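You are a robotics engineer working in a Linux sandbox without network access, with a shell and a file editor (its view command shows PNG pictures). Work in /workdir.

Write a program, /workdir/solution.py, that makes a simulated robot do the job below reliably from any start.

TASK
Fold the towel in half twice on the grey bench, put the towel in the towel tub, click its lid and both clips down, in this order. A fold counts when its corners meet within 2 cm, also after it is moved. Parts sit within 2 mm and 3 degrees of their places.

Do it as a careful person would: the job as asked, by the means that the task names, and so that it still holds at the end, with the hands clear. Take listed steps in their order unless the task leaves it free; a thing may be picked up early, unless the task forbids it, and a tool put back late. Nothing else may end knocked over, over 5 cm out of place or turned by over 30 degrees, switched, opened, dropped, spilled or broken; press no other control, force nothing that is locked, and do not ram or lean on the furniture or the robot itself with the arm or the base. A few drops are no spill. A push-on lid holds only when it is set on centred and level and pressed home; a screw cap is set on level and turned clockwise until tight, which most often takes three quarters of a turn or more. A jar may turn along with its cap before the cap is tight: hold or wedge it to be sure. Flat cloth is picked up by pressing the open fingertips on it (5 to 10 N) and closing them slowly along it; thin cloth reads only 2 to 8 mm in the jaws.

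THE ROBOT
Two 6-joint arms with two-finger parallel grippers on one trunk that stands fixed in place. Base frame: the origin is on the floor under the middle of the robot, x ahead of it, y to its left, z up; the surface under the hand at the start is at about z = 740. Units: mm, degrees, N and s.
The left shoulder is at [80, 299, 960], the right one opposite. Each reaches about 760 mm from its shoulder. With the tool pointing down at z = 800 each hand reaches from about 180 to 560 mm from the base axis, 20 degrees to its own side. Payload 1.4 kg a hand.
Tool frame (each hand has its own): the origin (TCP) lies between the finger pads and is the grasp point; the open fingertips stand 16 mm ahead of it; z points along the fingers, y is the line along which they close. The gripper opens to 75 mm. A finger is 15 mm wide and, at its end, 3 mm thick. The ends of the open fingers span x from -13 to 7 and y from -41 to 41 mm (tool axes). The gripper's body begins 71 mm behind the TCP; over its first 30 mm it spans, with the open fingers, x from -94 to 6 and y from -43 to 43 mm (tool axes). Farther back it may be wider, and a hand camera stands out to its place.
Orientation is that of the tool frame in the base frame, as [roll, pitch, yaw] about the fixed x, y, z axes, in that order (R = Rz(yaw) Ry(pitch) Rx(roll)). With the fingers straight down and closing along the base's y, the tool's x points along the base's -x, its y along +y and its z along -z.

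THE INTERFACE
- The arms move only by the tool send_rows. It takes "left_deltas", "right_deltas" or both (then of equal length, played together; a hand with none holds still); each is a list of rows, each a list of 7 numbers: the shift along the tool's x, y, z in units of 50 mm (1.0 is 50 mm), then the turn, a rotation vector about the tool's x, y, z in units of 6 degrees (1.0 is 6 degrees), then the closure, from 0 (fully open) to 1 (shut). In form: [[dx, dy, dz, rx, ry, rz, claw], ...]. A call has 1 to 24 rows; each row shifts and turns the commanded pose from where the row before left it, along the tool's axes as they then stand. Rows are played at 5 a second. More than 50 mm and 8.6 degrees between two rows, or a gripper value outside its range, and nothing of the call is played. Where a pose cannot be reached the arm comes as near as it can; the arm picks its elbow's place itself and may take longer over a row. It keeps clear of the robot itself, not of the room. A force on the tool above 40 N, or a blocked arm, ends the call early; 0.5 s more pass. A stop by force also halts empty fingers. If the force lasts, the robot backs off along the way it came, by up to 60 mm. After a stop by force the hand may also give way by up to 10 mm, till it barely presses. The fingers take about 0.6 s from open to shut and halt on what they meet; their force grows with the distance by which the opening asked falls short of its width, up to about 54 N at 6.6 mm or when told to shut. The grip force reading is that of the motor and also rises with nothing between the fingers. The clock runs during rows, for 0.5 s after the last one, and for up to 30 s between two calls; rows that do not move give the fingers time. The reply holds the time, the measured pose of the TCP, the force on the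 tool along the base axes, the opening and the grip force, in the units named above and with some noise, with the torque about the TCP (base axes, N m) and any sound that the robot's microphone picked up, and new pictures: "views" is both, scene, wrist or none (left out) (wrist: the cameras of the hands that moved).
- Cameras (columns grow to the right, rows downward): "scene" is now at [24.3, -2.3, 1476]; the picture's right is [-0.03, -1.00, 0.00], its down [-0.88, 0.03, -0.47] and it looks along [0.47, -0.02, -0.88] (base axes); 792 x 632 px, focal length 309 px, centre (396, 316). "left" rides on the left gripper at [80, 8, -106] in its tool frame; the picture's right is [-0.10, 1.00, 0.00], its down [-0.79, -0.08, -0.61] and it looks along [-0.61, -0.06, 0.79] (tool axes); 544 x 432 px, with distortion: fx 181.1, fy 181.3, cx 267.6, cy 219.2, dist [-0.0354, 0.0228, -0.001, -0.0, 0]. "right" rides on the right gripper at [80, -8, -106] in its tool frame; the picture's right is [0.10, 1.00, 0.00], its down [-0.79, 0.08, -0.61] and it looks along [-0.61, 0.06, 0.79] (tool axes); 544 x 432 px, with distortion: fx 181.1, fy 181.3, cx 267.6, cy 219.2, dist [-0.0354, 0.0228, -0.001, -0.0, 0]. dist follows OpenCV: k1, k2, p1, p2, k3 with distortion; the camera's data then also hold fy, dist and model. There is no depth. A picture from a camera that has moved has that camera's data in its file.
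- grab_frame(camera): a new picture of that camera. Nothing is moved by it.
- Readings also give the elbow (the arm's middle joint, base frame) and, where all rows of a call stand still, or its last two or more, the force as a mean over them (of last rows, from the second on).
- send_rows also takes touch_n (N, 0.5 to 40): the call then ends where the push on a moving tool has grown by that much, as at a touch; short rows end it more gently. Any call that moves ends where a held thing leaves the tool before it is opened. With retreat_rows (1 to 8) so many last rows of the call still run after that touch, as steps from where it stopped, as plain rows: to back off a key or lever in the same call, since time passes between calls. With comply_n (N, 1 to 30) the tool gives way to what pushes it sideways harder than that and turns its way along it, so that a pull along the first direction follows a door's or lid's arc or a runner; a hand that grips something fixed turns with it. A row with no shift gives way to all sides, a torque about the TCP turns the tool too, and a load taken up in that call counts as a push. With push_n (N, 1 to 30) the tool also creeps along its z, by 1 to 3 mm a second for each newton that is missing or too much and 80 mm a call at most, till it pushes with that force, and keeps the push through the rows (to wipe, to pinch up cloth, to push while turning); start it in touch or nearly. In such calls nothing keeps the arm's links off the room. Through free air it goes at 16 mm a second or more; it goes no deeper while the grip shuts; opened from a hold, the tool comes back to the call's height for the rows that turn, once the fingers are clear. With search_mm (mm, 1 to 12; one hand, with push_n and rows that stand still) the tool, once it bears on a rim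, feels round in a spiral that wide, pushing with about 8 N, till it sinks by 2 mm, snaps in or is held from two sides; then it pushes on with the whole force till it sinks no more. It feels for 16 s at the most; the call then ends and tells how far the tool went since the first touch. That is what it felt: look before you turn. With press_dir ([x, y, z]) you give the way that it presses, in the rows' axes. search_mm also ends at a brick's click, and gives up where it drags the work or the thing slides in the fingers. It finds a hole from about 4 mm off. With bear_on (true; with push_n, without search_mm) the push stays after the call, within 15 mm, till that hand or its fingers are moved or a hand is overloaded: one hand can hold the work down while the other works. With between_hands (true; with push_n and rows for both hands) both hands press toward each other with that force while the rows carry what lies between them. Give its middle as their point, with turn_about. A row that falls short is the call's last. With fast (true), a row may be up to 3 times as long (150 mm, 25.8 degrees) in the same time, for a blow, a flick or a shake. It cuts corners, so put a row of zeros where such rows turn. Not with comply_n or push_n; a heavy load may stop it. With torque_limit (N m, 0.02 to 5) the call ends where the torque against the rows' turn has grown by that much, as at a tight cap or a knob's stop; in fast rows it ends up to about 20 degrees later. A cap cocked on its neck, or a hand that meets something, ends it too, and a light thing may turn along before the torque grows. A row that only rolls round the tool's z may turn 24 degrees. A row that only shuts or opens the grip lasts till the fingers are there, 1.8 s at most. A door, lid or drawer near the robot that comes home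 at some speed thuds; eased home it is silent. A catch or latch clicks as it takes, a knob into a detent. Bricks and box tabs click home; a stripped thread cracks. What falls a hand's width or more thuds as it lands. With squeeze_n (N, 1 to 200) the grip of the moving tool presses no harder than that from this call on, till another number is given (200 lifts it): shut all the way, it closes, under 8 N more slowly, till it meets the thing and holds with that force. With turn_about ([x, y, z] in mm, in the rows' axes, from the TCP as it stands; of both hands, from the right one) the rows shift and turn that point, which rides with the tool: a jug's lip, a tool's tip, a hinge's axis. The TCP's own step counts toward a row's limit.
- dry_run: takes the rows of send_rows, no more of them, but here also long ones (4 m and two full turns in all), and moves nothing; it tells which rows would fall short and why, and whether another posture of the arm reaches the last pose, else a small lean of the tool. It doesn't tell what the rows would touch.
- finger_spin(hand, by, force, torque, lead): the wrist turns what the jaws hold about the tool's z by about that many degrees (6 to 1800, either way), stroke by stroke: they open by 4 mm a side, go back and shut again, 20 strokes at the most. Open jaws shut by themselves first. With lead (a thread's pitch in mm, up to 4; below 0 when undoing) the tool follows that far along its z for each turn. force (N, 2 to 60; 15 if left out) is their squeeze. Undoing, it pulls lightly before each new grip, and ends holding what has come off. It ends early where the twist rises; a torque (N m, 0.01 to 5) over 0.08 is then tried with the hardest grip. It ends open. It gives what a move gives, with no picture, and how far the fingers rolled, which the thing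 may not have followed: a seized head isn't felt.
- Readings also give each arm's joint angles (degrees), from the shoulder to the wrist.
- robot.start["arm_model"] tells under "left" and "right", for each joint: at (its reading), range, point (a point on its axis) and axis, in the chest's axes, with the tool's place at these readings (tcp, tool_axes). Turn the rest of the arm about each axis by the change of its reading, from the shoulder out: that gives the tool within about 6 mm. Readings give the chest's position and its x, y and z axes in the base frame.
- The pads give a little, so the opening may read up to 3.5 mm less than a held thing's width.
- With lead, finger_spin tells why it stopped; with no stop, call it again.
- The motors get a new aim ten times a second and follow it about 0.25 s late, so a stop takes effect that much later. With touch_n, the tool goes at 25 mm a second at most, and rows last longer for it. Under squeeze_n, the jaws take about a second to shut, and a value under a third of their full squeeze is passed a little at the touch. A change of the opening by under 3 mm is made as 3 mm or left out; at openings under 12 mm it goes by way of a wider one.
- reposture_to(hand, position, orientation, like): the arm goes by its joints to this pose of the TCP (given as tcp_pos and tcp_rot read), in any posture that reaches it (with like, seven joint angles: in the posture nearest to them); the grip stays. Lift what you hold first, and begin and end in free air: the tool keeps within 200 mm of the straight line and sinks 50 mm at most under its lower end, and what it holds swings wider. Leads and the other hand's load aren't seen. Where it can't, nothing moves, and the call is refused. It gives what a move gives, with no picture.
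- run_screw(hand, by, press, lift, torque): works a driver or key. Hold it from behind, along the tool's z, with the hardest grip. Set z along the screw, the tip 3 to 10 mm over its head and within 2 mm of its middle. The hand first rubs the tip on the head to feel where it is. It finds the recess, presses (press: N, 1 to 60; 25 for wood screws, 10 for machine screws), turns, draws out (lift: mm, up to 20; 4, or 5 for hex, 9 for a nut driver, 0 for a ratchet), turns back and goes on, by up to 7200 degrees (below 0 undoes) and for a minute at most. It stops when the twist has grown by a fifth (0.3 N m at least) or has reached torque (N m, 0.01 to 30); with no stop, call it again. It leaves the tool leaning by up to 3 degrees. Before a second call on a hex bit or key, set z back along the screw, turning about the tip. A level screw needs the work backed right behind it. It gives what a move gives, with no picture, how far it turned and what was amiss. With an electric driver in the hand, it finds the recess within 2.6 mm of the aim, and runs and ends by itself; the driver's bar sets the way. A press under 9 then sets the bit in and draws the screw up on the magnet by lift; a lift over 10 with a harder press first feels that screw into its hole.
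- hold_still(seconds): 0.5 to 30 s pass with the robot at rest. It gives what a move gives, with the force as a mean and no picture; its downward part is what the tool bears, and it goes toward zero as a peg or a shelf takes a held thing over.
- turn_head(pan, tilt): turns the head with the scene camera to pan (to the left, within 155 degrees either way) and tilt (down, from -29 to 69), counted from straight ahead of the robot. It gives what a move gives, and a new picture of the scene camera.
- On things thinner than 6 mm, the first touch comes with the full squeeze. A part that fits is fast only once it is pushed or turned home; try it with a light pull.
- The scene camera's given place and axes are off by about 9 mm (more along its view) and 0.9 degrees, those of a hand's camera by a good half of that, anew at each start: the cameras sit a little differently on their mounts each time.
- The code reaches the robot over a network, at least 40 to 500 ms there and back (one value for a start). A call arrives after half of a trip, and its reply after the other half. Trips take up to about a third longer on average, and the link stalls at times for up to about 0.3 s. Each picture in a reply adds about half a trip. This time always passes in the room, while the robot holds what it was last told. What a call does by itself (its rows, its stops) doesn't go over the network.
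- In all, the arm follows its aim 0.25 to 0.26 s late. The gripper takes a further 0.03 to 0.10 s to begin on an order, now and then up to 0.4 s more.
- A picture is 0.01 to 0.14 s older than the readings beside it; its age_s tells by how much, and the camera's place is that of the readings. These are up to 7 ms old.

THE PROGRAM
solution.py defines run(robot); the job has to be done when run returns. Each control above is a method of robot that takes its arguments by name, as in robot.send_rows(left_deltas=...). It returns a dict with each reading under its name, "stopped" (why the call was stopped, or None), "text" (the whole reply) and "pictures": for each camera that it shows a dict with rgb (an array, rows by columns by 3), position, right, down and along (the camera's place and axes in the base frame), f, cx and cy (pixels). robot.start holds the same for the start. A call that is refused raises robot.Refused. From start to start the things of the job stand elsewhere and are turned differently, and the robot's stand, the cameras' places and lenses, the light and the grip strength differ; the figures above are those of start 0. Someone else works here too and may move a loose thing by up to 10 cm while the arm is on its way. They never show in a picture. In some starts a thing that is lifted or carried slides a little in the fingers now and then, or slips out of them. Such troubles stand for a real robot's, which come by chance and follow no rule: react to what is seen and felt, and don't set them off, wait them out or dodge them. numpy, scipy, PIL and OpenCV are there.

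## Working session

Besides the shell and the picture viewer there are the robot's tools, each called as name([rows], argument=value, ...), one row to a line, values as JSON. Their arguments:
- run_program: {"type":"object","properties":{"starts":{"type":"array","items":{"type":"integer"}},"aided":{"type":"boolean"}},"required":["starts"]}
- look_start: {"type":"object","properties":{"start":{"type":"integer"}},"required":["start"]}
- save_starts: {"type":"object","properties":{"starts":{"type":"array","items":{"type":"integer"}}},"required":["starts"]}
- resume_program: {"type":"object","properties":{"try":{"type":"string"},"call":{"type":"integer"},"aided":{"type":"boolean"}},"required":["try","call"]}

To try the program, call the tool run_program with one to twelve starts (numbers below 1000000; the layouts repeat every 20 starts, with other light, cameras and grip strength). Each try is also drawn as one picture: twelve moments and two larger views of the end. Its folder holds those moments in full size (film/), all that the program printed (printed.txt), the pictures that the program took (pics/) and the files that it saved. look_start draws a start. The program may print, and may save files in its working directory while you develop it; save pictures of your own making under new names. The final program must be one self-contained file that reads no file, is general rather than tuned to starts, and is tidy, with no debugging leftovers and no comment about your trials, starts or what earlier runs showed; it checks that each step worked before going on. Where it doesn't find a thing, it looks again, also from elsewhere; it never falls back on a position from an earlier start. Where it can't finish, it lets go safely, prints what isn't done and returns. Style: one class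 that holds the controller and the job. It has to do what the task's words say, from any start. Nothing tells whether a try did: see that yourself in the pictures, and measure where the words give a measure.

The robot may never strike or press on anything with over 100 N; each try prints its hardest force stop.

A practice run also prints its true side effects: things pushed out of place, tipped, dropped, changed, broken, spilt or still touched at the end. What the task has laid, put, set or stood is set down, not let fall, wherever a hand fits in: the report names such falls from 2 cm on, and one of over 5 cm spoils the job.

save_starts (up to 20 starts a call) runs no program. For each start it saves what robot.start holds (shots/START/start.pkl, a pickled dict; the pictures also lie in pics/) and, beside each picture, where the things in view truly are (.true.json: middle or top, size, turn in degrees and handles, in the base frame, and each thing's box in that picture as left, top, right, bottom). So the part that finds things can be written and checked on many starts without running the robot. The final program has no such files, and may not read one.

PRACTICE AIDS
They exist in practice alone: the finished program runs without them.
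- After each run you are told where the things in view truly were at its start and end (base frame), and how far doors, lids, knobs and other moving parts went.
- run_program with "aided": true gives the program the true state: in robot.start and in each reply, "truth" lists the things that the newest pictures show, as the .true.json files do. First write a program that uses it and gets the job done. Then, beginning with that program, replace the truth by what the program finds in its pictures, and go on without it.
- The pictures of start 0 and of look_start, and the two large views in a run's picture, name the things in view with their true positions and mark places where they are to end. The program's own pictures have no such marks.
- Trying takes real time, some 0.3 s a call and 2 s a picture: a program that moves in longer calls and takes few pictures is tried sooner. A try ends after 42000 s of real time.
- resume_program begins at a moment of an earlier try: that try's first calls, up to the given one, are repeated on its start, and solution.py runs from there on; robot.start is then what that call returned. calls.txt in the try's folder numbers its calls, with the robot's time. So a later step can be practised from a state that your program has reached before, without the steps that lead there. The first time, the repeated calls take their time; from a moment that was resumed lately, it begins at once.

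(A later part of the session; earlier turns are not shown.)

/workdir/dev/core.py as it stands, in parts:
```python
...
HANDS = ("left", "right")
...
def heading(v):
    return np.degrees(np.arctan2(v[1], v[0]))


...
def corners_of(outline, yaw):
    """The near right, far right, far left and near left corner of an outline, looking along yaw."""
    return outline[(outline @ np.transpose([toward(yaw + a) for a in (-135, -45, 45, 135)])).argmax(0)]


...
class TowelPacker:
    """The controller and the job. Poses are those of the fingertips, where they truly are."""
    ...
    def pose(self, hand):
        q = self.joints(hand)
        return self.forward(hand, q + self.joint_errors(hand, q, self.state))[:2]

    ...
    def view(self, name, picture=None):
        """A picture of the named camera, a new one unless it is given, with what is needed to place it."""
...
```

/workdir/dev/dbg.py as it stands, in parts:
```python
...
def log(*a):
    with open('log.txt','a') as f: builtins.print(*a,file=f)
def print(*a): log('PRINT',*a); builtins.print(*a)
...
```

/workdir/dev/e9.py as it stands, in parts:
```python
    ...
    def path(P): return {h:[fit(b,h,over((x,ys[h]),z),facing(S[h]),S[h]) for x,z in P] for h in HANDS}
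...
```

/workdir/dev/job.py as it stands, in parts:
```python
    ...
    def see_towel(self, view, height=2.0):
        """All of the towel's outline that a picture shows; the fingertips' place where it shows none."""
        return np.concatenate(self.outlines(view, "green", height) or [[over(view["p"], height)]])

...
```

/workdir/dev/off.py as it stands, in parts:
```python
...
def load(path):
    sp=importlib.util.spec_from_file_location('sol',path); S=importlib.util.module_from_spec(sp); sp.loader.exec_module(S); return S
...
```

```bash
cd /workdir/dev && cat pm.py && python3 - <<'E'
import pickle
for s,i0 in ((14,14),(3,14),(16,62)):
    L,_=pickle.load(open(f'../runs/017_start{s}/log.pkl','rb'))
    print(s,[(i,L[i][0][:4],L[i][1].get('camera'),L[i][2].get('left_opening'),L[i][2].get('right_opening'),L[i][2].get('left_grip_force'),L[i][2].get('right_grip_force')) for i in range(i0-3,i0+16) if L[i][0]!='grab_frame'])
    for i in range(i0-3,i0+16):
        if L[i][0]!='grab_frame': print(i,L[i][2]['left_tcp_pos'],L[i][2]['left_tcp_rot'],L[i][2]['right_tcp_pos'],L[i][2]['right_tcp_rot'])
E
```

```text
# montage by call index: pm.py cols crop(l,t,r,b|-) scale run:idx[,idx..] ...   idx may be "name+k": k-th picture after ...
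import sys,pickle,numpy as np
from PIL import Image,ImageDraw
cols=int(sys.argv[1]); crop=None if sys.argv[2]=='-' else tuple(map(int,sys.argv[2].split(','))); sc=float(sys.argv[3]); ims=[]
for a in sys.argv[4:]:
    r,ix=a.split(':'); b,s=r.split('/'); L=pickle.load(open(f'/workdir/runs/{b}_start{s}/log.pkl','rb'))[0]
    for i in map(int,ix.split(',')):
        while not L[i][2].get('pictures'): i+=1
        n,p=list(L[i][2]['pictures'].items())[0]; im=Image.fromarray(np.uint8(p['rgb']))
        if n=='scene': im=im.crop((210,170,560,448)).resize((544,432),Image.BICUBIC)
        if crop: im=im.crop(crop) if n!='scene' else im.resize((crop[2]-crop[0],crop[3]-crop[1]))
        im=im.resize((int(im.width*sc),int(im.height*sc)),Image.BICUBIC); ImageDraw.Draw(im).text((3,3),f'{s} #{i} {n}',fill='red'); ims.append(im)
w,h=ims[0].size; W=Image.new('RGB',(w*cols,h*((len(ims)+cols-1)//cols)))
for i,im in enumerate(ims): W.paste(im,(i%cols*w,i//cols*h))
W.save('/workdir/pics/z.png')
14 [(11, 'send', None, 39.9, 40.0, 0.0, 0.0), (14, 'send', None, 30.2, 31.5, 1.0, 0.0), (17, 'send', None, 23.1, 24.4, 1.0, 0.1), (20, 'send', None, 16.2, 15.9, 0.8, 0.1), (23, 'send', None, 7.2, 8.3, 2.5, 0.0), (26, 'send', None, 2.2, 2.1, 41.7, 28.4), (29, 'send', None, 55.2, 55.0, 0.0, 0.1)]
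11 [431.2, -18.4, 759.6] [179.3, -0.3, 95.7] [437.6, -290.5, 756.8] [179.9, -0.2, -88.0]
14 [432.5, -19.1, 759.6] [178.9, -0.4, 95.8] [438.4, -290.3, 756.6] [-179.9, -0.2, -88.0]
17 [432.7, -19.5, 759.9] [178.9, -0.3, 95.6] [438.3, -290.5, 756.6] [-179.9, -0.2, -88.0]
20 [432.5, -19.7, 760.0] [179.0, -0.5, 95.6] [438.3, -290.6, 756.6] [-179.9, -0.2, -88.0]
23 [431.7, -19.6, 759.9] [179.0, -0.3, 95.6] [438.3, -290.6, 756.6] [-179.9, -0.2, -88.0]
26 [431.2, -19.7, 760.0] [178.9, -0.4, 95.6] [438.1, -290.6, 756.6] [180.0, -0.2, -88.0]
29 [433.0, -17.6, 809.2] [178.9, -0.6, 95.6] [436.6, -291.9, 802.8] [179.4, -0.7, -87.9]
3 [(11, 'send', None, 40.1, 39.7, 0.0, 0.0), (14, 'send', None, 30.0, 30.0, 0.4, 0.6), (17, 'send', None, 23.0, 23.6, 0.5, 1.2), (20, 'send', None, 16.1, 13.9, 0.1, 1.0), (23, 'send', None, 7.6, 7.8, 0.5, 1.9), (26, 'send', None, 2.1, 1.9, 35.1, 33.4), (29, 'send', None, 54.5, 55.5, 0.1, 0.0)]
11 [441.3, -92.6, 763.0] [178.9, 17.5, 89.3] [423.1, -356.1, 755.3] [178.7, 0.7, -94.1]
14 [442.8, -91.8, 762.8] [178.7, 17.4, 89.2] [420.4, -356.9, 754.9] [177.8, 0.6, -94.0]
17 [443.0, -92.2, 762.7] [178.6, 17.6, 89.3] [420.1, -357.0, 755.1] [177.9, 0.5, -94.0]
20 [442.8, -91.8, 762.7] [178.6, 17.5, 89.3] [420.8, -357.1, 755.1] [178.0, 0.5, -94.1]
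23 [442.6, -92.1, 762.5] [178.8, 17.5, 89.4] [421.3, -357.3, 755.2] [178.3, 0.5, -94.0]
26 [442.2, -92.6, 762.8] [178.9, 17.5, 89.4] [421.5, -357.3, 755.2] [178.2, 0.6, -93.9]
29 [442.7, -93.3, 821.2] [178.3, 18.3, 89.3] [422.9, -358.3, 801.3] [178.4, 0.4, -94.0]
16 [(59, 'send', None, 37.2, 33.8, 0.0, 0.1), (62, 'send', None, 29.2, 28.6, 0.1, 0.0), (65, 'send', None, 19.2, 21.6, 0.4, 0.2), (68, 'send', None, 12.4, 14.6, 0.5, 0.0), (71, 'send', None, 6.4, 7.2, 0.0, 0.3), (74, 'send', None, 1.8, 2.0, 44.8, 38.2), (77, 'send', None, 55.2, 54.8, 0.1, 0.1)]
59 [383.7, 21.4, 758.9] [-175.2, -1.4, 90.8] [394.5, -256.6, 756.2] [175.8, 0.9, -88.9]
62 [384.9, 21.4, 758.7] [-175.6, -1.6, 90.7] [395.9, -256.9, 755.9] [176.2, 0.8, -89.0]
65 [386.1, 21.4, 758.4] [-175.8, -1.4, 90.8] [397.3, -257.3, 755.6] [176.5, 0.9, -88.9]
68 [385.9, 20.5, 758.3] [-175.8, -1.4, 90.4] [397.6, -257.3, 755.5] [176.5, 0.9, -88.7]
71 [384.7, 20.1, 758.5] [-175.3, -1.4, 90.7] [398.3, -256.9, 755.4] [176.7, 1.0, -88.5]
74 [385.1, 20.2, 758.5] [-175.5, -1.2, 90.7] [398.1, -256.5, 755.5] [176.7, 1.0, -88.6]
77 [382.1, 23.2, 802.1] [-174.7, -2.1, 90.7] [391.8, -258.7, 800.9] [175.3, 0.7, -88.5]
```

```bash
cd /workdir/dev && python3 pm.py 3 120,130,420,400 1.6 017/14:21,24,27 017/3:22,25,28 017/16:70,73,76
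```

```text
(no output)
```

View /workdir/pics/z.png

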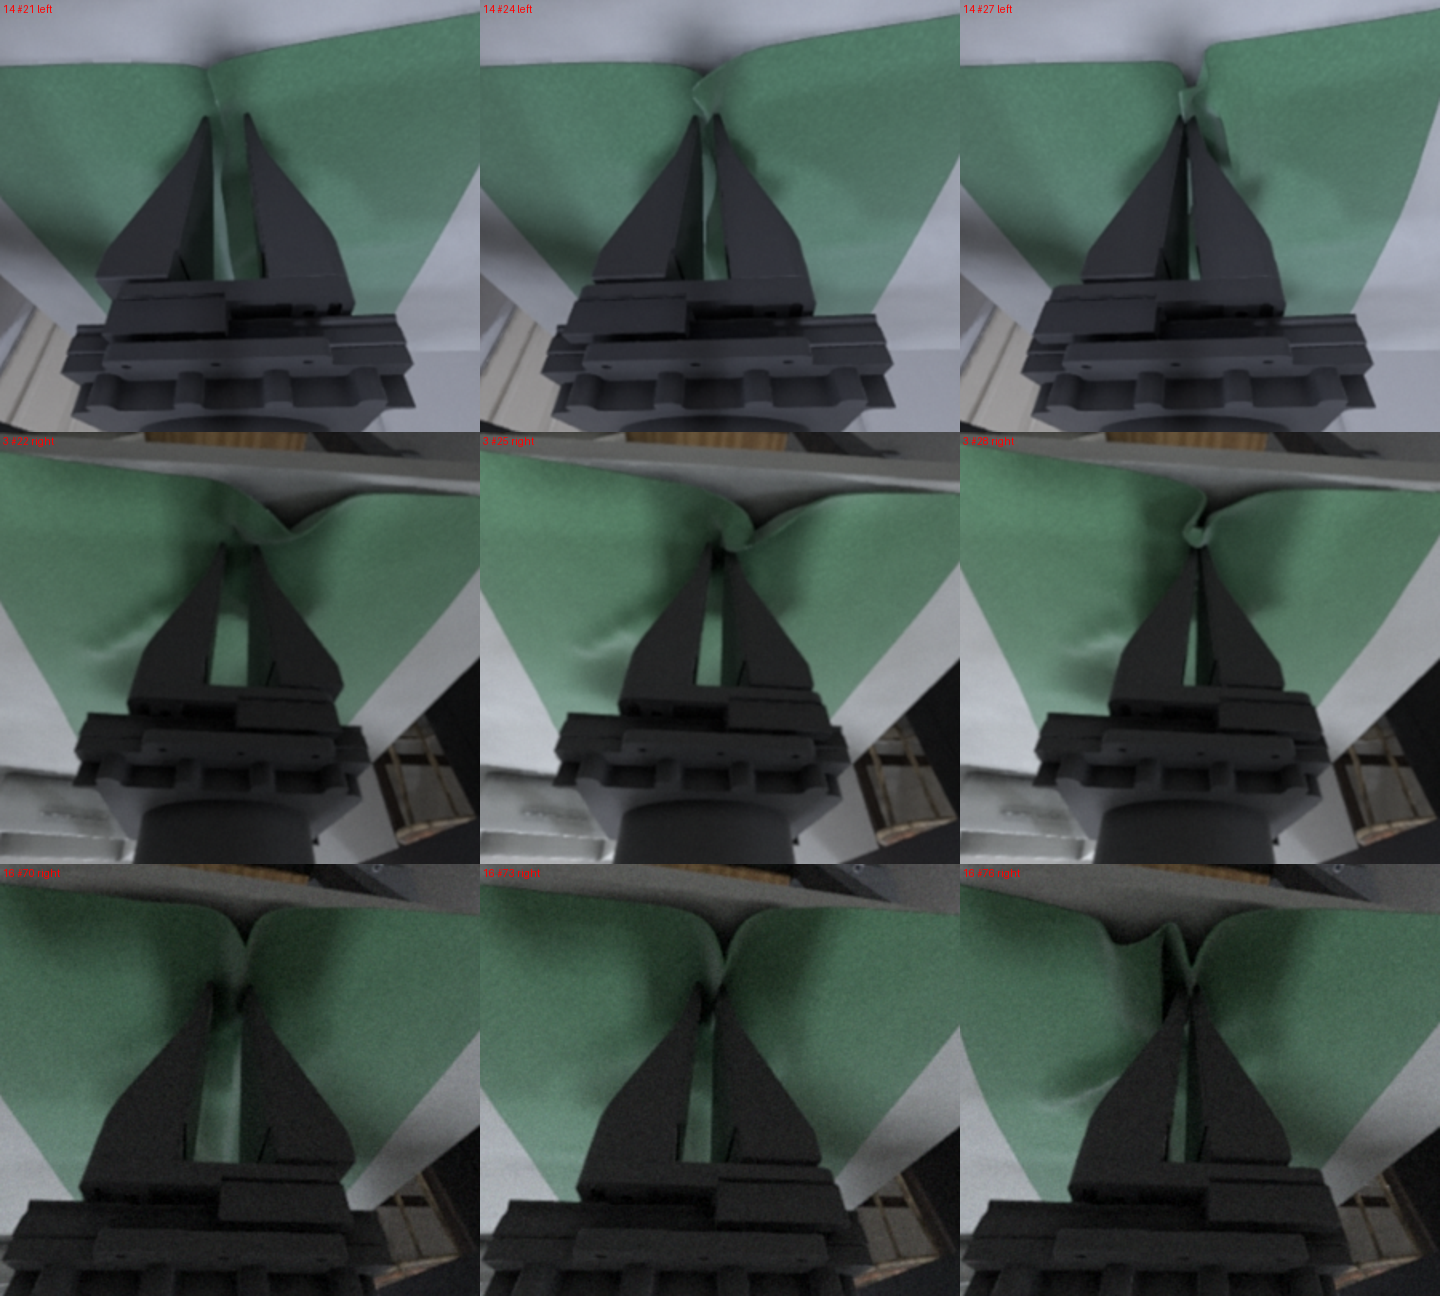

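```bash
cd /workdir/dev && grep -E "^W|TRIAL" ../runs/017_start14/log.txt | cut -c1-90; python3 pm.py 3 - 1.0 017/14:32,41,70,102,134,171; tail -12 ../runs/017_start3/log.txt | cut -c1-200; grep -B3 '>>' ../runs/017_start3/log.txt | cut -c1-220
```

```text
W {left:293 right:280} {left:295 right:280}
W {left:295 right:294} {left:296 right:295}
TRIAL 0 14 l (40, 8, 0, 0) 296>244 2.2 153/148 149/142 145/139 142/135 137/133 135/120
TRIAL 0 14 r (40, 8, 0, 0) 295>265 2.1 153/152 150/148 146/144 143/140 139/136 138/136
W {left:267 right:297} {left:268 right:296}
W {left:282 right:297} {left:283 right:296}
TRIAL 1 46 l (26, 4.4, 0, 0) 283>264 1.6 147/144 143/142 139/138 136/135
TRIAL 1 46 r (26, 4.4, 0, 0) 296>267 0.0 154/152 152/149 147/145 140/142
W {left:282 right:291} {left:284 right:289}
W {left:284 right:294} {left:287 right:293}
TRIAL 2 75 l (36, 7.2, 2.5, 0) 287>254 2.1 149/144 148/142 148/138 145/134 140/132 131/132
TRIAL 2 75 r (36, 7.2, 2.5, 0) 293>264 2.0 151/150 150/147 151/144 144/141 142/137 140/137
W {left:286 right:285} {left:284 right:286}
W {left:283 right:293} {left:283 right:292}
TRIAL 3 107 l (36, 7.2, -2.5, 0) 285>256 2.0 150/144 147/146 141/145 137/141 131/139 129/1
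TRIAL 3 107 r (36, 7.2, -2.5, 0) 293>264 2.0 153/152 149/153 145/149 143/146 138/142 137/1
W {left:285 right:288} {left:284 right:287}
W {left:283 right:293} {left:285 right:292}
TRIAL 4 139 l (36, 3.6, 0, 0) 284>259 2.0 151/142 148/139 142/135 139/132 134/132 132/134
TRIAL 4 139 r (36, 3.6, 0, 0) 293>261 2.0 154/148 152/145 148/141 145/138 140/136 138/136
W {left:284 right:294} {left:284 right:292}
W {left:284 right:295} {left:285 right:294}
TRIAL 5 176 l (26, 8.7, 0, 0) 286>290 0.0 149/142 150/140 153/139 158/138
TRIAL 5 176 r (26, 8.7, 0, 0) 294>261 0.0 154/152 151/147 148/144 140/141
W {left:286 right:291} {left:287 right:291}
W {left:283 right:293} {left:286 right:292}
TRIAL 6 202 l (36, 7.2, 0, 1) 288>257 2.2 148/143 145/141 142/138 138/134 135/133 133/133 
TRIAL 6 202 r (36, 7.2, 0, 1) 294>264 2.0 155/148 155/148 152/145 149/142 144/138 141/135 
    variant(b); b.run()
                ~~~~~^^
  File "solution.py", line 1198, in trials
    s.move(15,**{h:[dict(p=p+Z*12,R=turned(toward(yaw+90)*roll)@s.attitude(h,[p],yaw-90*SIDE[h]),opening=op),dict(p=p+Z*5),dict(p=p),dict(force=-Z*8)] for h,p in P.items()})
    ~~~~~~^^^^^^^^^^^^^^^^^^^^^^^^^^^^^^^^^^^^^^^^^^^^^^^^^^^^^^^^^^^^^^^^^^^^^^^^^^^^^^^^^^^^^^^^^^^^^^^^^^^^^^^^^^^^^^^^^^^^^^^^^^^^^^^^^^^^^^^^^^^^^^^^^^^^^^^^^^^^^^^^^^^
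  File "solution.py", line 1139, in move
    r=super().move(*a,**k); f=sys._getframe(1); hs=[h for h in HANDS if h in k]
  File "solution.py", line 357, in move
    raise RuntimeError(f"the arm was stopped: {self.reply['stopped']}")
RuntimeError: the arm was stopped: stopped in row 10 (left hand): the force on the tool passed its limit at 40 N (the readings are from after the stop); the commanded pose is now the measured one

PRINT CRASH RuntimeError('the arm was stopped: stopped in row 10 (left hand): the force on the tool passed its limit at 40 N (the readings are from after the stop); the commanded pose is now the measu
#58 t98 r545 trials  r(542 -299 28.3) e3 o75.0 | d 289 289 356 356 x459 c0(288 -420 739) c3(264 -64 741) top 749
#59 t103 r554 look  l(421 -85 51) e0 o39.7 r(416 -354 53) e3 o40.1 | 
W {left:276 right:290} {left:290 right:290}
   >> 62 ['stopped in row 10 (left hand): the force on the tool passed its limit at 40 N (the readings are from after the stop); the commanded pose is now the me']
```

View /workdir/pics/z.png

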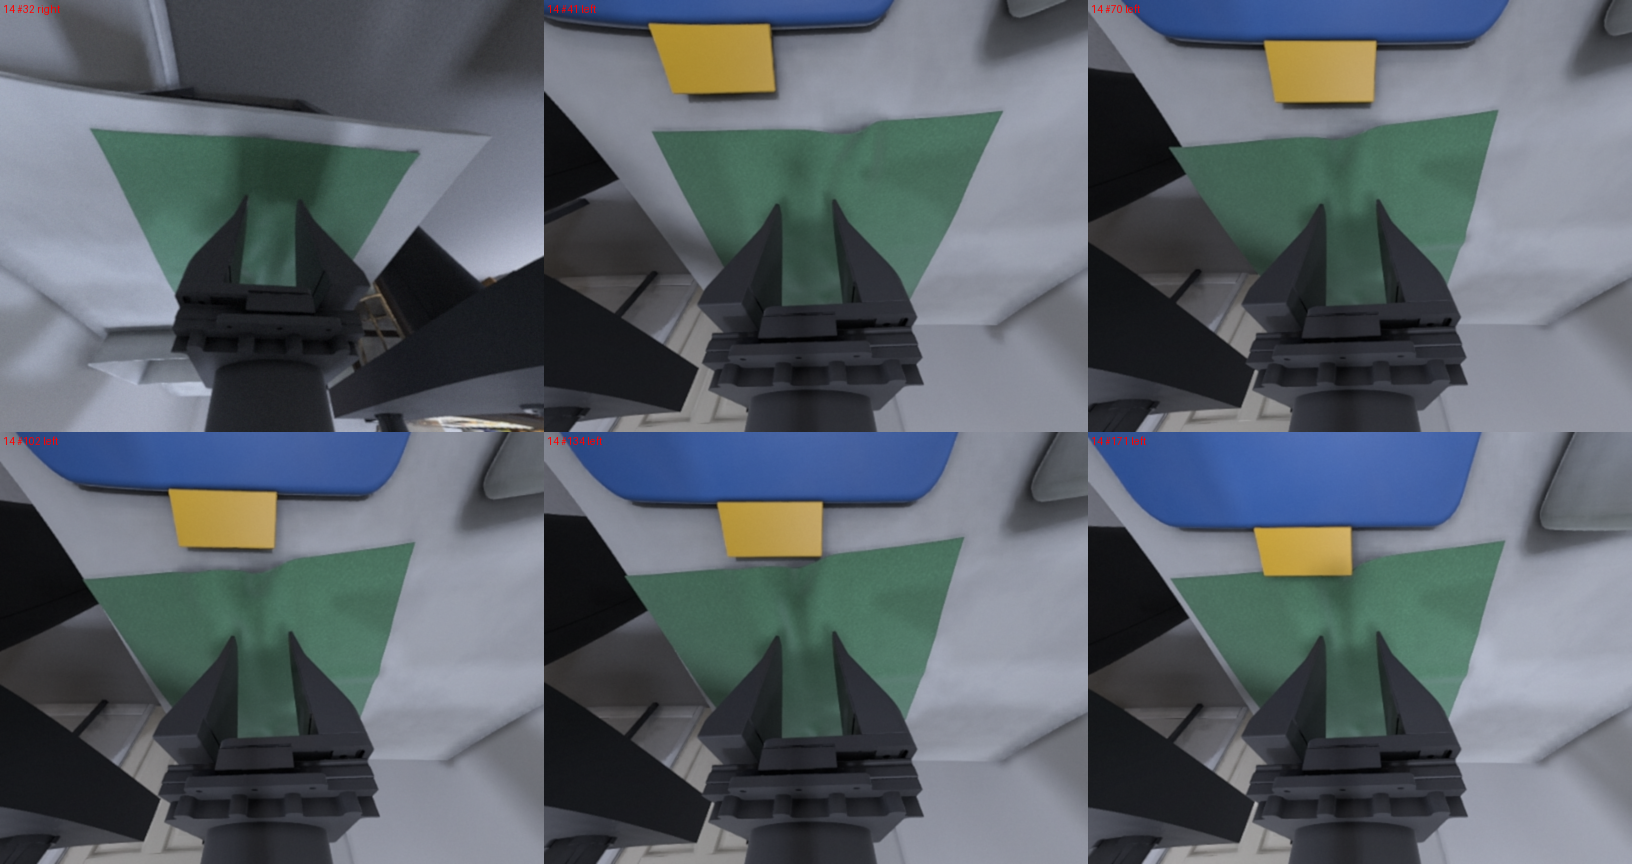

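```bash
cd /workdir/dev && head -40 ../runs/017_start3/log.txt | cut -c1-200; python3 - <<'E'
import pickle
L,_=pickle.load(open(f'../runs/017_start3/log.pkl','rb'))
for i,(n,k,r) in enumerate(L):
    if n=='send_rows' and 'left_deltas' in k: print(i,len(k['left_deltas']),r['left_tcp_pos'],r['left_tcp_rot'],r['left_wrist_force'],r['left_joint angles'],r['right_wrist_force'])
E
python3 pm.py 3 - 1.0 017/3:3,12,27,60,4,13
```

```text
#1 t4 r13 park  l(260 559 242) e2 o75.0 r(259 -559 242) e2 o75.0 | d 281 295 353 351 x457 c0(319 -388 743) c3(318 -35 741) top 764 tub(652 154 769 69 0) lid(389 155 750 -90 0) clips 100 100
    refine (scene (lid) 0.82)(400 154 0.00 0.00 0.00 90)
    refine (scene (tub) 0.51)(662 156 69)
    refine (left (lid towel) 0.72)(385 153 -0.00 -0.00 0.01 91)
    refine (right (lid towel) 0.90)(389 152 -0.00 -0.00 0.01 91)
#3 t12 r36 look  l(469 -85 51) e2 o40.1 r(471 -354 52) e2 o40.1 | 
    refine (left (towel) 0.59)
    refine (right (towel) 0.44)
W {left:289 right:285} {left:295 right:281}
#6 t17 r52 trials  r(358 -277 74) e3 o72.6 | 
#7 t21 r72 trials  r(324 -279 29.7) e3 o72.6 | d 296 294 356 351 x464 c0(278 -391 744) c3(300 -35 741) top 748
#8 t26 r82 look  l(454 -78 52) e1 o40.1 r(452 -345 54) e3 o39.7 | 
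W {left:280 right:300} {left:294 right:296}
#11 t29 r101 trials  l(442 -77 -4.8) e7 o40.1 r(435 -355 3.0) e3 o39.7 | 
#14 t32 r127 trials  l(444 -76 -5.0) e7 o30.0 r(433 -356 2.5) e4 o30.0 | d 290 288 358 355 x463 c0(280 -392 744) c3(302 -34 741) top 750
#17 t34 r156 trials  l(444 -76 -5.1) e7 o23.0 r(432 -356 2.7) e4 o23.6 | d 283 280 357 358 x460 c0(282 -391 744) c3(307 -34 741) top 753
#20 t36 r196 trials  l(444 -76 -5.1) e8 o16.1 r(433 -356 2.8) e3 o13.9 | d 272 274 357 356 x453 c0(289 -393 743) c3(310 -36 741) top 762
#23 t39 r233 trials  l(444 -76 -5.3) e7 o7.6 r(434 -356 2.9) e3 o7.8 | d 266 267 358 354 x448 c0(292 -395 743) c3(313 -37 741) top 762
#26 t41 r260 trials  l(443 -77 -5.0) e7 o2.1 r(434 -356 2.9) e3 o1.9 | d 248 265 358 352 x438 c0(304 -396 743) c3(316 -38 741) top 758
TRIAL 0 14 l (40, 8, 0, 0) 294>266 2.1 139/139 138/137 135/133 130/129 127/125 124/126
TRIAL 0 14 r (40, 8, 0, 0) 296>248 1.9 154/154 150/152 147/150 142/146 139/143 128/137
#29 t49 r346 release  l(445 -78 53) e2 o54.5 r(435 -357 50) e2 o55.5 | d 289 271 356 355 x454 c0(275 -386 743) c3(315 -32 741) top 757
#30 t51 r349 look  l(441 -81 41) e11 o39.5 r(435 -356 51) e1 o40.5 | 
W {left:254 right:294} {left:272 right:289}
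#33 t56 r360 trials  l(324 -125 57) e15 o74.7 | 
#34 t60 r374 trials  l(294 -128 27.2) e4 o74.7 | d 289 290 355 352 x457 c0(255 -386 743) c3(267 -31 741) top 751
#35 t65 r381 look  l(419 -70 41) e14 o39.5 r(410 -354 51) e2 o40.5 | 
W {left:258 right:291} {left:290 right:289}
#38 t68 r393 trials  l(393 -54 -5.8) e7 o26.0 r(406 -350 2.3) e2 o26.2 | d 289 290 355 352 x457 c0(255 -386 743) c3(267 -31 741) top 747
#41 t71 r412 trials  l(394 -53 -6.0) e8 o21.3 r(405 -350 2.5) e3 o20.3 | d 286 292 355 354 x458 c0(255 -386 743) c3(263 -31 741) top 750
#42 t72 r424 trials  l(394 -53 -6.0) e7 o17.3 r(405 -351 2.5) e3 o17.3 | d 266 294 358 354 x454 c0(263 -394 743) c3(263 -36 741) top 755
#45 t74 r440 trials  l(395 -53 -5.8) e7 o11.6 r(404 -351 2.4) e3 o11.6 | d 265 290 358 356 x453 c0(264 -394 743) c3(263 -36 741) top 756
#46 t76 r448 trials  l(395 -53 -6.0) e7 o7.2 r(405 -351 2.4) e3 o7.4 | d 255 292 357 356 x451 c0(269 -398 743) c3(258 -41 741) top 756
#49 t78 r469 trials  l(395 -54 -5.9) e8 o3.6 r(405 -350 2.5) e2 o4.0 | d 257 296 358 354 x452 c0(270 -402 743) c3(255 -44 741) top 755
#50 t79 r476 trials  l(395 -53 -6.0) e7 o0.0 r(405 -351 2.5) e2 o0.0 | d 258 295 358 354 x452 c0(269 -401 743) c3(256 -43 741) top 755
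TRIAL 1 41 l (26, 4.4, 0, 0) 290>295 0.0 124/148 126/146 130/140 132/140
TRIAL 1 41 r (26, 4.4, 0, 0) 289>258 0.0 147/153 139/142 135/138 137/140
#53 t87 r514 release  l(395 -53 48) e3 o54.7 r(406 -351 50) e2 o55.5 | d 285 293 352 355 x458 c0(243 -389 743) c3(258 -37 741) top 750
#54 t89 r517 look  l(396 -56 53) e3 o39.7 r(406 -349 51) e1 o40.5 | 
W {left:280 right:290} {left:293 right:285}
1 14 [260.0, 558.7, 997.9] [179.9, 0.5, -130.2] [-0.9, -1.8, -0.3] [-52.0, 21.9, 0.0, 74.2, 83.4, 90.0, -2.2] [0.1, -1.6, 1.1]
3 22 [472.5, -87.4, 813.7] [179.4, 26.1, 92.0] [-9.0, 6.4, 0.3] [40.8, 68.2, 0.0, 36.9, 56.0, 71.6, -43.9] [0.4, 0.5, 1.1]
8 18 [452.4, -91.8, 819.8] [178.6, 21.4, 90.6] [-5.9, 5.2, -0.7] [43.8, 67.9, 0.0, 35.4, 60.4, 75.9, -43.3] [-1.7, -0.2, 0.3]
11 9 [441.3, -92.6, 763.0] [178.9, 17.5, 89.3] [0.9, -1.5, 4.7] [45.5, 72.8, 0.0, 38.2, 55.8, 78.5, -43.7] [1.3, 1.2, 9.6]
14 1 [442.8, -91.8, 762.8] [178.7, 17.4, 89.2] [1.6, -1.8, 6.2] [45.4, 72.7, 0.0, 38.3, 55.6, 78.7, -43.9] [-4.3, 1.1, 8.6]
17 1 [443.0, -92.2, 762.7] [178.6, 17.6, 89.3] [2.0, -2.4, 7.1] [45.4, 72.5, 0.0, 38.8, 55.1, 78.6, -43.8] [-0.2, 0.2, 9.0]
20 1 [442.8, -91.8, 762.7] [178.6, 17.5, 89.3] [0.2, -0.4, 6.0] [45.4, 72.4, 0.0, 38.9, 55.2, 78.7, -43.8] [-1.2, 0.8, 8.3]
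23 1 [442.6, -92.1, 762.5] [178.8, 17.5, 89.4] [-2.8, 2.2, 5.8] [45.4, 72.9, 0.0, 38.0, 55.7, 78.5, -43.7] [0.6, 1.3, 9.0]
26 1 [442.2, -92.6, 762.8] [178.9, 17.5, 89.4] [2.2, -2.4, 5.6] [45.4, 73.0, 0.0, 37.7, 56.0, 78.4, -43.7] [-1.1, 0.6, 7.8]
29 9 [442.7, -93.3, 821.2] [178.3, 18.3, 89.3] [-6.8, 7.6, -1.0] [45.4, 70.0, 0.0, 30.4, 65.3, 78.3, -43.6] [0.4, 0.4, -0.5]
30 4 [439.7, -95.0, 808.8] [179.3, 20.3, 89.3] [8.5, -7.5, -0.7] [45.1, 67.3, 0.0, 38.9, 58.8, 76.2, -43.7] [0.9, -1.1, -0.2]
33 17 [319.4, -144.7, 822.8] [-177.8, 6.1, 179.0] [5.9, -10.6, -1.2] [56.9, 68.1, 0.0, 33.9, 72.8, 93.8, 55.6] [1.4, -0.6, 0.1]
34 18 [287.7, -146.2, 793.0] [-176.1, 6.7, 179.2] [0.9, -1.8, -1.2] [59.9, 59.8, 0.0, 56.9, 56.5, 93.7, 58.7] [0.9, -0.6, -0.8]
35 18 [417.1, -86.0, 807.3] [-180.0, 13.8, 88.5] [7.7, -7.1, 0.0] [47.5, 67.0, 0.0, 39.2, 63.7, 80.5, -43.2] [4.7, -0.1, -1.3]
38 10 [390.7, -72.8, 758.5] [178.9, 3.5, 94.1] [2.1, -1.1, 6.6] [50.9, 71.5, 0.0, 42.0, 62.9, 88.9, -34.9] [-0.5, 0.2, 9.2]
41 1 [391.0, -72.0, 758.3] [178.7, 3.3, 94.0] [-1.3, 0.4, 5.2] [50.9, 71.5, 0.0, 42.0, 63.0, 89.1, -35.0] [0.1, -0.2, 7.3]
42 1 [391.9, -71.6, 758.3] [178.8, 3.4, 94.1] [-1.0, 1.5, 5.0] [50.8, 71.6, 0.0, 41.8, 63.1, 89.0, -35.1] [0.2, -0.1, 9.3]
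45 1 [392.2, -72.1, 758.5] [178.6, 3.4, 94.1] [-0.3, 0.2, 5.8] [50.9, 71.6, 0.0, 41.8, 63.0, 89.2, -35.0] [-0.9, 1.0, 8.7]
46 1 [392.5, -72.1, 758.3] [178.7, 3.4, 94.1] [-2.3, 2.2, 4.6] [50.8, 71.9, 0.0, 41.3, 63.3, 89.1, -35.0] [0.3, 0.2, 9.2]
49 1 [392.4, -72.4, 758.4] [178.7, 3.5, 94.1] [2.0, -1.0, 6.4] [50.9, 71.8, 0.0, 41.5, 63.1, 89.1, -35.0] [0.4, -1.2, 8.5]
50 1 [392.3, -72.0, 758.3] [178.8, 3.5, 94.1] [-2.0, 2.7, 4.7] [50.8, 71.8, 0.0, 41.6, 63.2, 89.0, -35.0] [-1.1, 0.0, 9.7]
53 9 [392.3, -71.5, 812.3] [178.6, 3.5, 94.1] [-0.8, 1.3, 0.0] [50.8, 68.6, 0.0, 35.6, 72.1, 89.2, -35.0] [-1.2, -0.9, -0.6]
54 4 [393.1, -74.7, 817.7] [178.3, 3.9, 94.1] [-1.7, 2.4, 0.6] [50.9, 69.5, 0.0, 32.6, 73.8, 89.1, -34.9] [0.3, -0.9, -0.4]
59 18 [418.2, -100.6, 818.0] [178.4, 15.1, 90.1] [1.6, -1.7, -0.5] [48.5, 68.2, 0.0, 34.7, 64.6, 81.3, -40.2] [0.4, -0.6, 0.4]
62 10 [405.0, -95.5, 759.4] [-178.0, 9.8, 96.8] [-2.0, 2.7, -1.3] [49.3, 79.2, 0.0, 25.8, 68.0, 82.9, -33.6] [0.0, 0.1, -0.1]
```

View /workdir/pics/z.png

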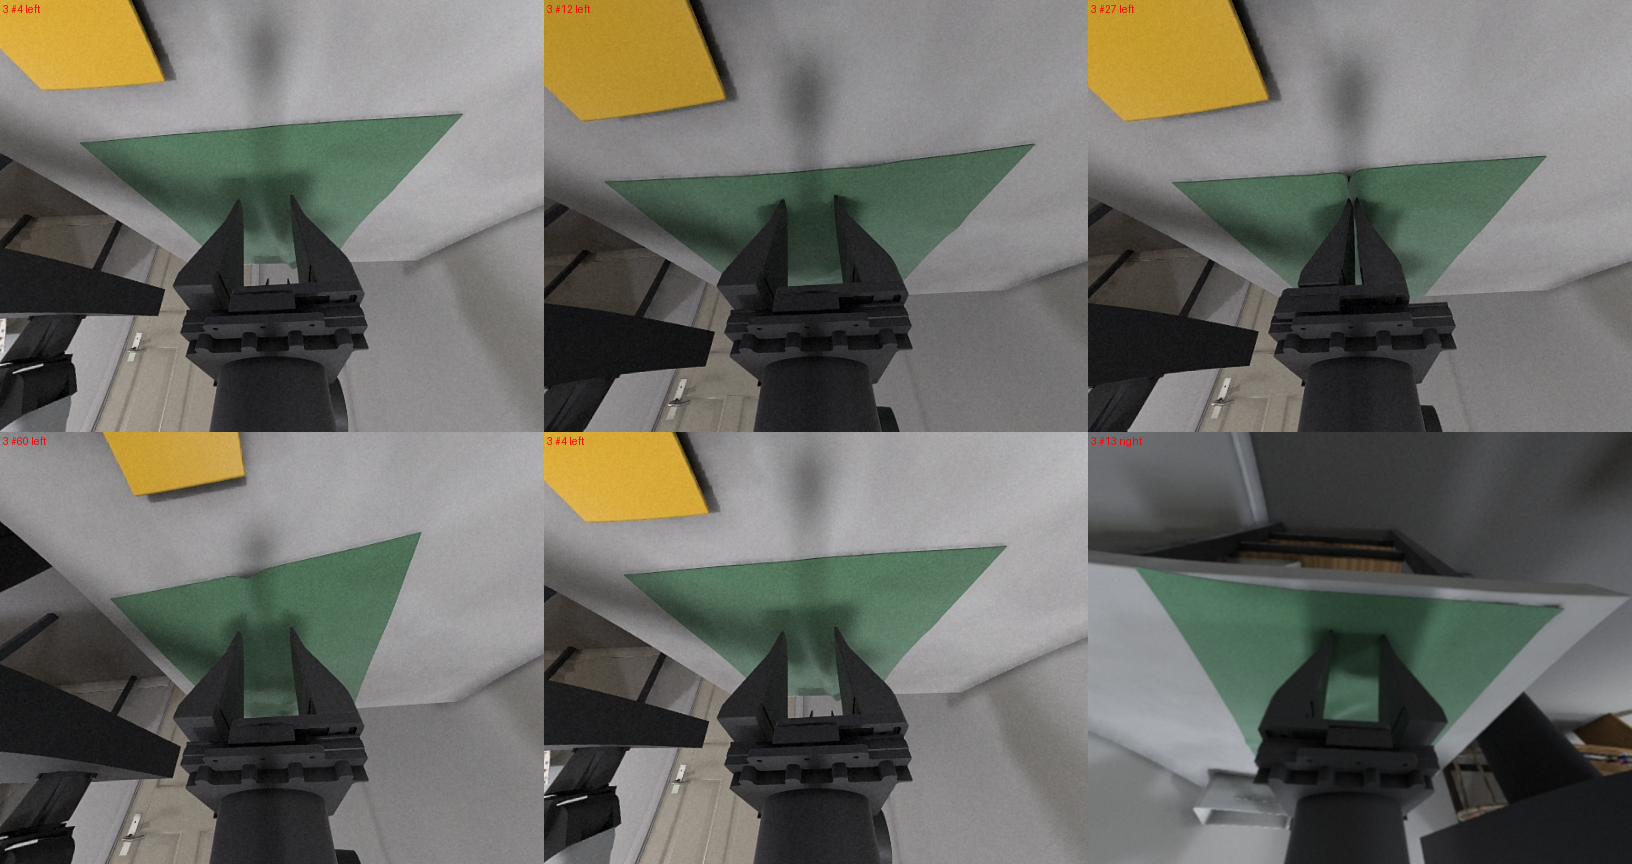

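```bash
cd /workdir/dev && cat off.py && sed -n 336,356p core.py && cat > /tmp/r.py <<'E'
import sys,re,pickle
sys.path.insert(0,'/workdir/dev')
import numpy as np
exec(open('/workdir/dev/core.py').read()+open('/workdir/dev/job.py').read())
for b,ss in (('017',(9,14,3,16)),):
  for s in ss:
    L,S=pickle.load(open(f'/workdir/runs/{b}_start{s}/log.pkl','rb'))
    for l in open(f'/workdir/runs/{b}_start{s}/log.txt'):
        if not l.startswith('TRIAL'): continue
        w=l.split(); i=int(w[2]); h='left' if w[3]=='l' else 'right'
        o=[]
        for j in (max(k for k in S if k<i),i):
            t=TowelPacker.__new__(TowelPacker); t.__dict__.update(pickle.loads(S[j])); t.reply=L[j][2]
            p,R=t.pose(h); y=R[:,1]*np.sign(R[0,1]); o.append('%+.1f'%-np.degrees(np.arcsin(y[2])))
        print(s,*o,'z%.0f'%(p[2]-740),'Fz',t.reply[h+'_wrist_force'][2],'Ty',t.reply[h+'_wrist_torque'][1],' '.join(w[3:14]))
E
python3 /tmp/r.py | sort -s -k1,1 -k9,9
```

```text
import pickle,numpy as np,sys,importlib.util
np.set_printoptions(precision=1,suppress=True,linewidth=200)
def load(path):
    sp=importlib.util.spec_from_file_location('sol',path); S=importlib.util.module_from_spec(sp); sp.loader.exec_module(S); return S
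class Run:
    def __init__(s,S,d):
        s.L,s.snaps=pickle.load(open(f'/workdir/runs/{d}/log.pkl','rb')); s.start=s.L[0][2]; s.Refused=Exception; s.b=S.TowelPacker(s)
    def at(s,i):
        s.b.reply=next(r for n,_,r in s.L[i::-1] if n!='grab_frame')
    def view(s,i,name=None):
        s.at(i); P=s.L[i][2]['pictures']; name=name or list(P)[0]; return s.b.view(name,P[name])
    def truth(s,i,name):
        return next(x for _,_,r in s.L[i::-1] for x in r.get('truth') or [] if x['name']==name)
    def corners(s,i): return np.array(s.truth(i,'towel')['own_corners'])
    def move(self, step=30.0, turn=7.0, hold=0, squeeze=None, **paths):
        """Lead the named hands through their waypoints; what a waypoint leaves out stays.

        Gives False where a hand loses what it holds on the way."""
        paths = {hand: path if isinstance(path, list) else [path] for hand, path in paths.items()}
        aims = [{hand: self.aim[hand] for hand in paths}]
        for k in range(max(map(len, paths.values()))):
            old = aims[-1]
            new = {hand: {**old[hand], **path[min(k, len(path) - 1)]} for hand, path in paths.items()}
            turns = {hand: turn_of(new[hand]["R"] @ old[hand]["R"].T) for hand in paths}
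            count = int(np.ceil(max(max(np.linalg.norm(new[h]["p"] - old[h]["p"]) / step,
                                        np.linalg.norm(new[h]["force"] - old[h]["force"]) / 2.0,
                                        np.linalg.norm(turns[h]) / turn, 1) for h in paths) - 1e-6))
            for t in np.arange(1, count + 1) / count:
                aims.append({h: {key: turned(turns[h] * t) @ value if key == "R" else value + (new[h][key] - value) * t
                                 for key, value in old[h].items()} for h in paths})
        aims = aims[1:] + aims[-1:] * hold
        while aims:
            played = self.play(aims[:24], dict(squeeze_n=squeeze) if squeeze else {})
            if self.reply["stopped"]:
                if "left the tool" not in self.reply["text"]:
14 -0.1 -0.5 z2 Fz 7.7 Ty -0.09 l (40, 8, 0, 0) 296>244 2.2 153/148 149/142 145/139 142/135
14 -0.2 -0.3 z2 Fz 8.1 Ty -0.01 l (26, 4.4, 0, 0) 283>264 1.6 147/144 143/142 139/138 136/135
14 +2.0 +1.7 z3 Fz 7.5 Ty -0.12 l (36, 7.2, 2.5, 0) 287>254 2.1 149/144 148/142 148/138 145/134
14 -2.4 -1.9 z3 Fz 8.2 Ty 0.17 l (36, 7.2, -2.5, 0) 285>256 2.0 150/144 147/146 141/145 137/141
14 -0.4 -0.5 z2 Fz 8.7 Ty -0.1 l (36, 3.6, 0, 0) 284>259 2.0 151/142 148/139 142/135 139/132
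14 -0.2 -0.5 z2 Fz 8.4 Ty -0.03 l (26, 8.7, 0, 0) 286>290 0.0 149/142 150/140 153/139 158/138
14 -0.3 -0.6 z2 Fz 8.1 Ty 0.0 l (36, 7.2, 0, 1) 288>257 2.2 148/143 145/141 142/138 138/134
14 -0.1 -0.3 z3 Fz 9.3 Ty 0.0 r (40, 8, 0, 0) 295>265 2.1 153/152 150/148 146/144 143/140
14 -0.1 -0.4 z3 Fz 9.0 Ty -0.05 r (26, 4.4, 0, 0) 296>267 0.0 154/152 152/149 147/145 140/142
14 +2.2 +1.9 z3 Fz 9.7 Ty -0.16 r (36, 7.2, 2.5, 0) 293>264 2.0 151/150 150/147 151/144 144/141
14 -2.5 -2.1 z3 Fz 9.0 Ty 0.16 r (36, 7.2, -2.5, 0) 293>264 2.0 153/152 149/153 145/149 143/146
14 -0.4 -0.3 z3 Fz 8.6 Ty -0.01 r (36, 3.6, 0, 0) 293>261 2.0 154/148 152/145 148/141 145/138
14 +0.0 -0.3 z3 Fz 7.9 Ty 0.01 r (26, 8.7, 0, 0) 294>261 0.0 154/152 151/147 148/144 140/141
14 -0.3 -0.2 z3 Fz 8.4 Ty -0.07 r (36, 7.2, 0, 1) 294>264 2.0 155/148 155/148 152/145 149/142
16 +0.0 +0.4 z2 Fz 8.0 Ty 0.03 l (40, 8, 0, 0) 296>261 2.0 152/150 148/147 143/142 140/139
16 +0.1 +0.4 z2 Fz 9.0 Ty 0.0 l (26, 4.4, 0, 0) 291>263 2.0 150/149 145/144 140/140 137/137
16 +2.4 +2.0 z3 Fz 8.5 Ty -0.15 l (36, 7.2, 2.5, 0) 293>267 1.8 151/151 152/147 148/141 144/139
16 -2.3 -1.7 z3 Fz 9.2 Ty 0.11 l (36, 7.2, -2.5, 0) 292>265 2.0 151/149 147/150 144/148 139/142
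16 +0.1 +0.2 z2 Fz 10.0 Ty 0.03 l (36, 3.6, 0, 0) 293>263 1.8 146/152 143/150 140/146 137/143
16 +0.2 +0.1 z2 Fz 9.6 Ty -0.02 l (26, 8.7, 0, 0) 290>268 2.0 149/149 145/144 141/138 138/137
16 +0.2 +0.3 z2 Fz 9.4 Ty -0.02 l (36, 7.2, 0, 1) 291>261 2.0 150/147 148/144 144/140 140/137
16 +0.1 +0.2 z2 Fz 9.6 Ty -0.03 l (20, 5, 0, 0) 293>291 0.0 147/152 145/152 147/151
16 -0.1 -0.2 z2 Fz 9.7 Ty -0.03 r (40, 8, 0, 0) 295>263 2.0 154/150 152/148 147/144 144/140
16 +0.2 -0.1 z2 Fz 7.5 Ty -0.04 r (26, 4.4, 0, 0) 296>295 0.0 154/150 154/151 153/151 154/149
16 +2.1 +1.7 z2 Fz 10.3 Ty -0.15 r (36, 7.2, 2.5, 0) 294>239 2.0 154/146 157/146 153/143 146/140
16 -2.5 -1.7 z2 Fz 9.9 Ty 0.11 r (36, 7.2, -2.5, 0) 292>265 1.8 151/150 146/153 143/147 140/144
16 -0.1 -0.1 z2 Fz 10.4 Ty -0.09 r (36, 3.6, 0, 0) 292>264 1.8 152/149 150/146 147/143 143/140
16 -0.1 -0.1 z2 Fz 9.9 Ty 0.0 r (26, 8.7, 0, 0) 296>266 1.8 153/152 150/147 141/143 139/140
16 +0.1 +0.1 z2 Fz 11.1 Ty -0.21 r (36, 7.2, 0, 1) 291>260 2.0 151/149 151/150 150/147 147/143
16 -0.1 -0.2 z2 Fz 9.5 Ty -0.04 r (20, 5, 0, 0) 293>289 0.0 151/150 149/149 150/149
3 +0.4 +0.2 z-5 Fz 6.2 Ty -0.03 l (40, 8, 0, 0) 294>266 2.1 139/139 138/137 135/133 130/129
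3 +0.3 +0.1 z-6 Fz 5.2 Ty -0.06 l (26, 4.4, 0, 0) 290>295 0.0 124/148 126/146 130/140 132/140
3 -0.2 +0.7 z3 Fz 8.6 Ty -0.07 r (40, 8, 0, 0) 296>248 1.9 154/154 150/152 147/150 142/146
3 -0.1 +0.2 z2 Fz 7.3 Ty 0.04 r (26, 4.4, 0, 0) 289>258 0.0 147/153 139/142 135/138 137/140
9 -0.0 -0.2 z1 Fz 7.5 Ty -0.07 l (40, 8, 0, 0) 294>289 0.0 149/147 151/142 151/138 154/133
9 +0.0 -0.2 z1 Fz 8.6 Ty -0.04 l (26, 4.4, 0, 0) 295>294 0.0 149/148 152/142 155/140 157/137
9 +2.2 +2.1 z1 Fz 6.5 Ty -0.04 l (36, 7.2, 2.5, 0) 291>293 0.0 147/148 151/146 154/143 157/139
9 -2.3 -1.6 z1 Fz 6.8 Ty 0.15 l (36, 7.2, -2.5, 0) 295>266 2.0 150/150 146/153 143/149 140/144
9 -0.3 -0.6 z1 Fz 8.0 Ty -0.04 l (36, 3.6, 0, 0) 292>265 1.8 148/146 145/142 142/139 140/136
9 -0.2 -0.3 z1 Fz 7.8 Ty 0.04 l (26, 8.7, 0, 0) 292>293 0.0 149/146 152/140 157/135 156/134
9 +0.7 +0.4 z1 Fz 8.9 Ty -0.02 l (36, 7.2, 0, 1) 289>263 2.0 144/148 144/146 140/142 138/139
9 +0.3 +0.2 z1 Fz 8.2 Ty 0.03 l (20, 5, 0, 0) 292>288 0.0 148/147 151/143 152/139
9 +0.0 -0.1 z4 Fz 8.8 Ty -0.1 r (40, 8, 0, 0) 297>258 2.2 159/151 155/147 151/143 146/139
9 +0.0 -0.1 z4 Fz 7.7 Ty -0.08 r (26, 4.4, 0, 0) 295>263 0.0 157/151 153/146 151/143 145/139
9 +2.1 +2.1 z4 Fz 8.6 Ty -0.2 r (36, 7.2, 2.5, 0) 295>289 0.0 158/150 159/148 163/144 165/140
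9 -2.3 -2.3 z4 Fz 9.5 Ty 0.04 r (36, 7.2, -2.5, 0) 295>258 1.8 157/153 154/155 148/154 147/144
9 -0.1 -0.1 z3 Fz 9.2 Ty -0.09 r (36, 3.6, 0, 0) 291>263 1.8 154/149 152/147 148/143 145/139
9 -0.2 -0.3 z4 Fz 9.1 Ty -0.02 r (26, 8.7, 0, 0) 294>259 2.0 160/149 149/145 140/143 139/139
9 -0.0 -0.0 z3 Fz 10.5 Ty -0.12 r (36, 7.2, 0, 1) 289>259 2.2 134/141 138/141 147/138 148/133
9 +0.1 +0.0 z4 Fz 9.3 Ty -0.12 r (20, 5, 0, 0) 288>284 0.0 133/135 133/130 130/133
```

```bash
cd /workdir/dev && cat > /tmp/r.py <<'E'
import sys,re,pickle,glob
import numpy as np
exec(open('/workdir/dev/core.py').read()+open('/workdir/dev/job.py').read())
for d in sorted(glob.glob('/workdir/runs/01[567]_start*')):
    L,S=pickle.load(open(d+'/log.pkl','rb')); out={'left':[],'right':[]}
    for i,(n,k,r) in enumerate(L[:140]):
        h=k.get('camera')
        if h not in HANDS: continue
        js=[k for k in S if k<i]
        if not js: continue
        j=max(js); t=TowelPacker.__new__(TowelPacker); t.__dict__.update(pickle.loads(S[j])); t.reply=L[j][2]
        if not (t.aim['left']['force'].any() and t.aim['right']['force'].any()) or len(out[h])>5: continue
        T=[x for x in r['truth'] if x['name']=='towel']
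        if not T: continue
        c=np.array(T[0]['own_corners']); tw=np.linalg.norm(c[3]-c[2]) if h=='left' else np.linalg.norm(c[0]-c[1])
        p,R=t.pose(h); v=t.view(h,r['pictures'][h]); o=t.see_towel(v,p[2]-740-1); o=o[np.linalg.norm(o-p,axis=1)<215]
        q=corners_of(o,heading(R[:,0]))[1:3]
        out[h].append('%+.0f'%(np.linalg.norm(q[0]-q[1])-tw)+('(z%.0f)'%(p[2]-740) if not out[h] else ''))
    print(d[14:],'L',*out['left'],'R',*out['right'])
E
python3 /tmp/r.py
```

```text
015_start1 L -2(z2) -3 -2 R +2(z3)
015_start10 L -4(z4) -3 -4 R +2(z1)
015_start11 L -4(z-0) R +0(z4)
015_start14 L -4(z3) R -0(z3)
015_start3 L -8(z3) -7 R
015_start4 L -4(z1) R +1(z3)
015_start5 L -3(z1) R -1(z2)
015_start6 L -4(z0) -4 R +2(z3)
015_start8 L -3(z1) R +1(z3)
015_start9 L -5(z1) -5 -3 -5 -3 R
016_start0 L -3(z2) -2 -3 -3 -3 -4 R +0(z2) +2 +2 +2 +2 +2
016_start1 L -3(z1) -2 -3 -1 -3 -3 R -0(z2) +1 +4 +2 +3 +2
016_start10 L -2(z3) -2 -3 -4 -2 -4 R +0(z1) +1 +4 +3 +3 +2
016_start13 L -3(z3) -2 -2 -3 -6 +1 R -6(z2) +2 -7 +2 +4 +2
016_start14 L -2(z1) -3 -1 -1 -2 -2 R -1(z3) -1 +0 -1 -0 -1
016_start15 L -9(z3) -9 -10 -11 -9 -9 R +2(z2) +2 -2 +1 -26 -4
016_start16 L -3(z2) -2 -4 -1 -3 -2 R +1(z2) +1 -11 -1 -22 -7
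016_start19 L +1(z0) -1 -1 -2 -1 -0 R +1(z1) -0 +0 +1 +1 +1
016_start3 L -10(z3) -10 -6 -5 -4 -3 R +2(z3) +2 +0 -0 +2 +2
016_start6 L -2(z2) -2 -3 -3 -4 -1 R +0(z3) +1 -1 +1 +1 +2
016_start7 L -1(z2) +1 -3 -2 +1 -1 R +1(z2) +1 -1 +1 +1 +0
016_start9 L -5(z2) -3 -5 -4 -4 -0 R +1(z4) +2 +2 +0 +3 +2
017_start14 L -3(z2) -3 -4 -3 -3 -3 R -1(z3) +1 -0 +0 +0 -1
017_start16 L -1(z2) -2 -2 -3 -3 -3 R +0(z2) +2 +2 +2 +2 +1
017_start3 L -7(z-5) -7 -5 -6 -8 -8 R +1(z3) +1 +2 +1 +2 +1
017_start9 L -4(z1) -4 -4 -4 -6 -6 R +2(z4) +1 +1 +3 +1 +2
```

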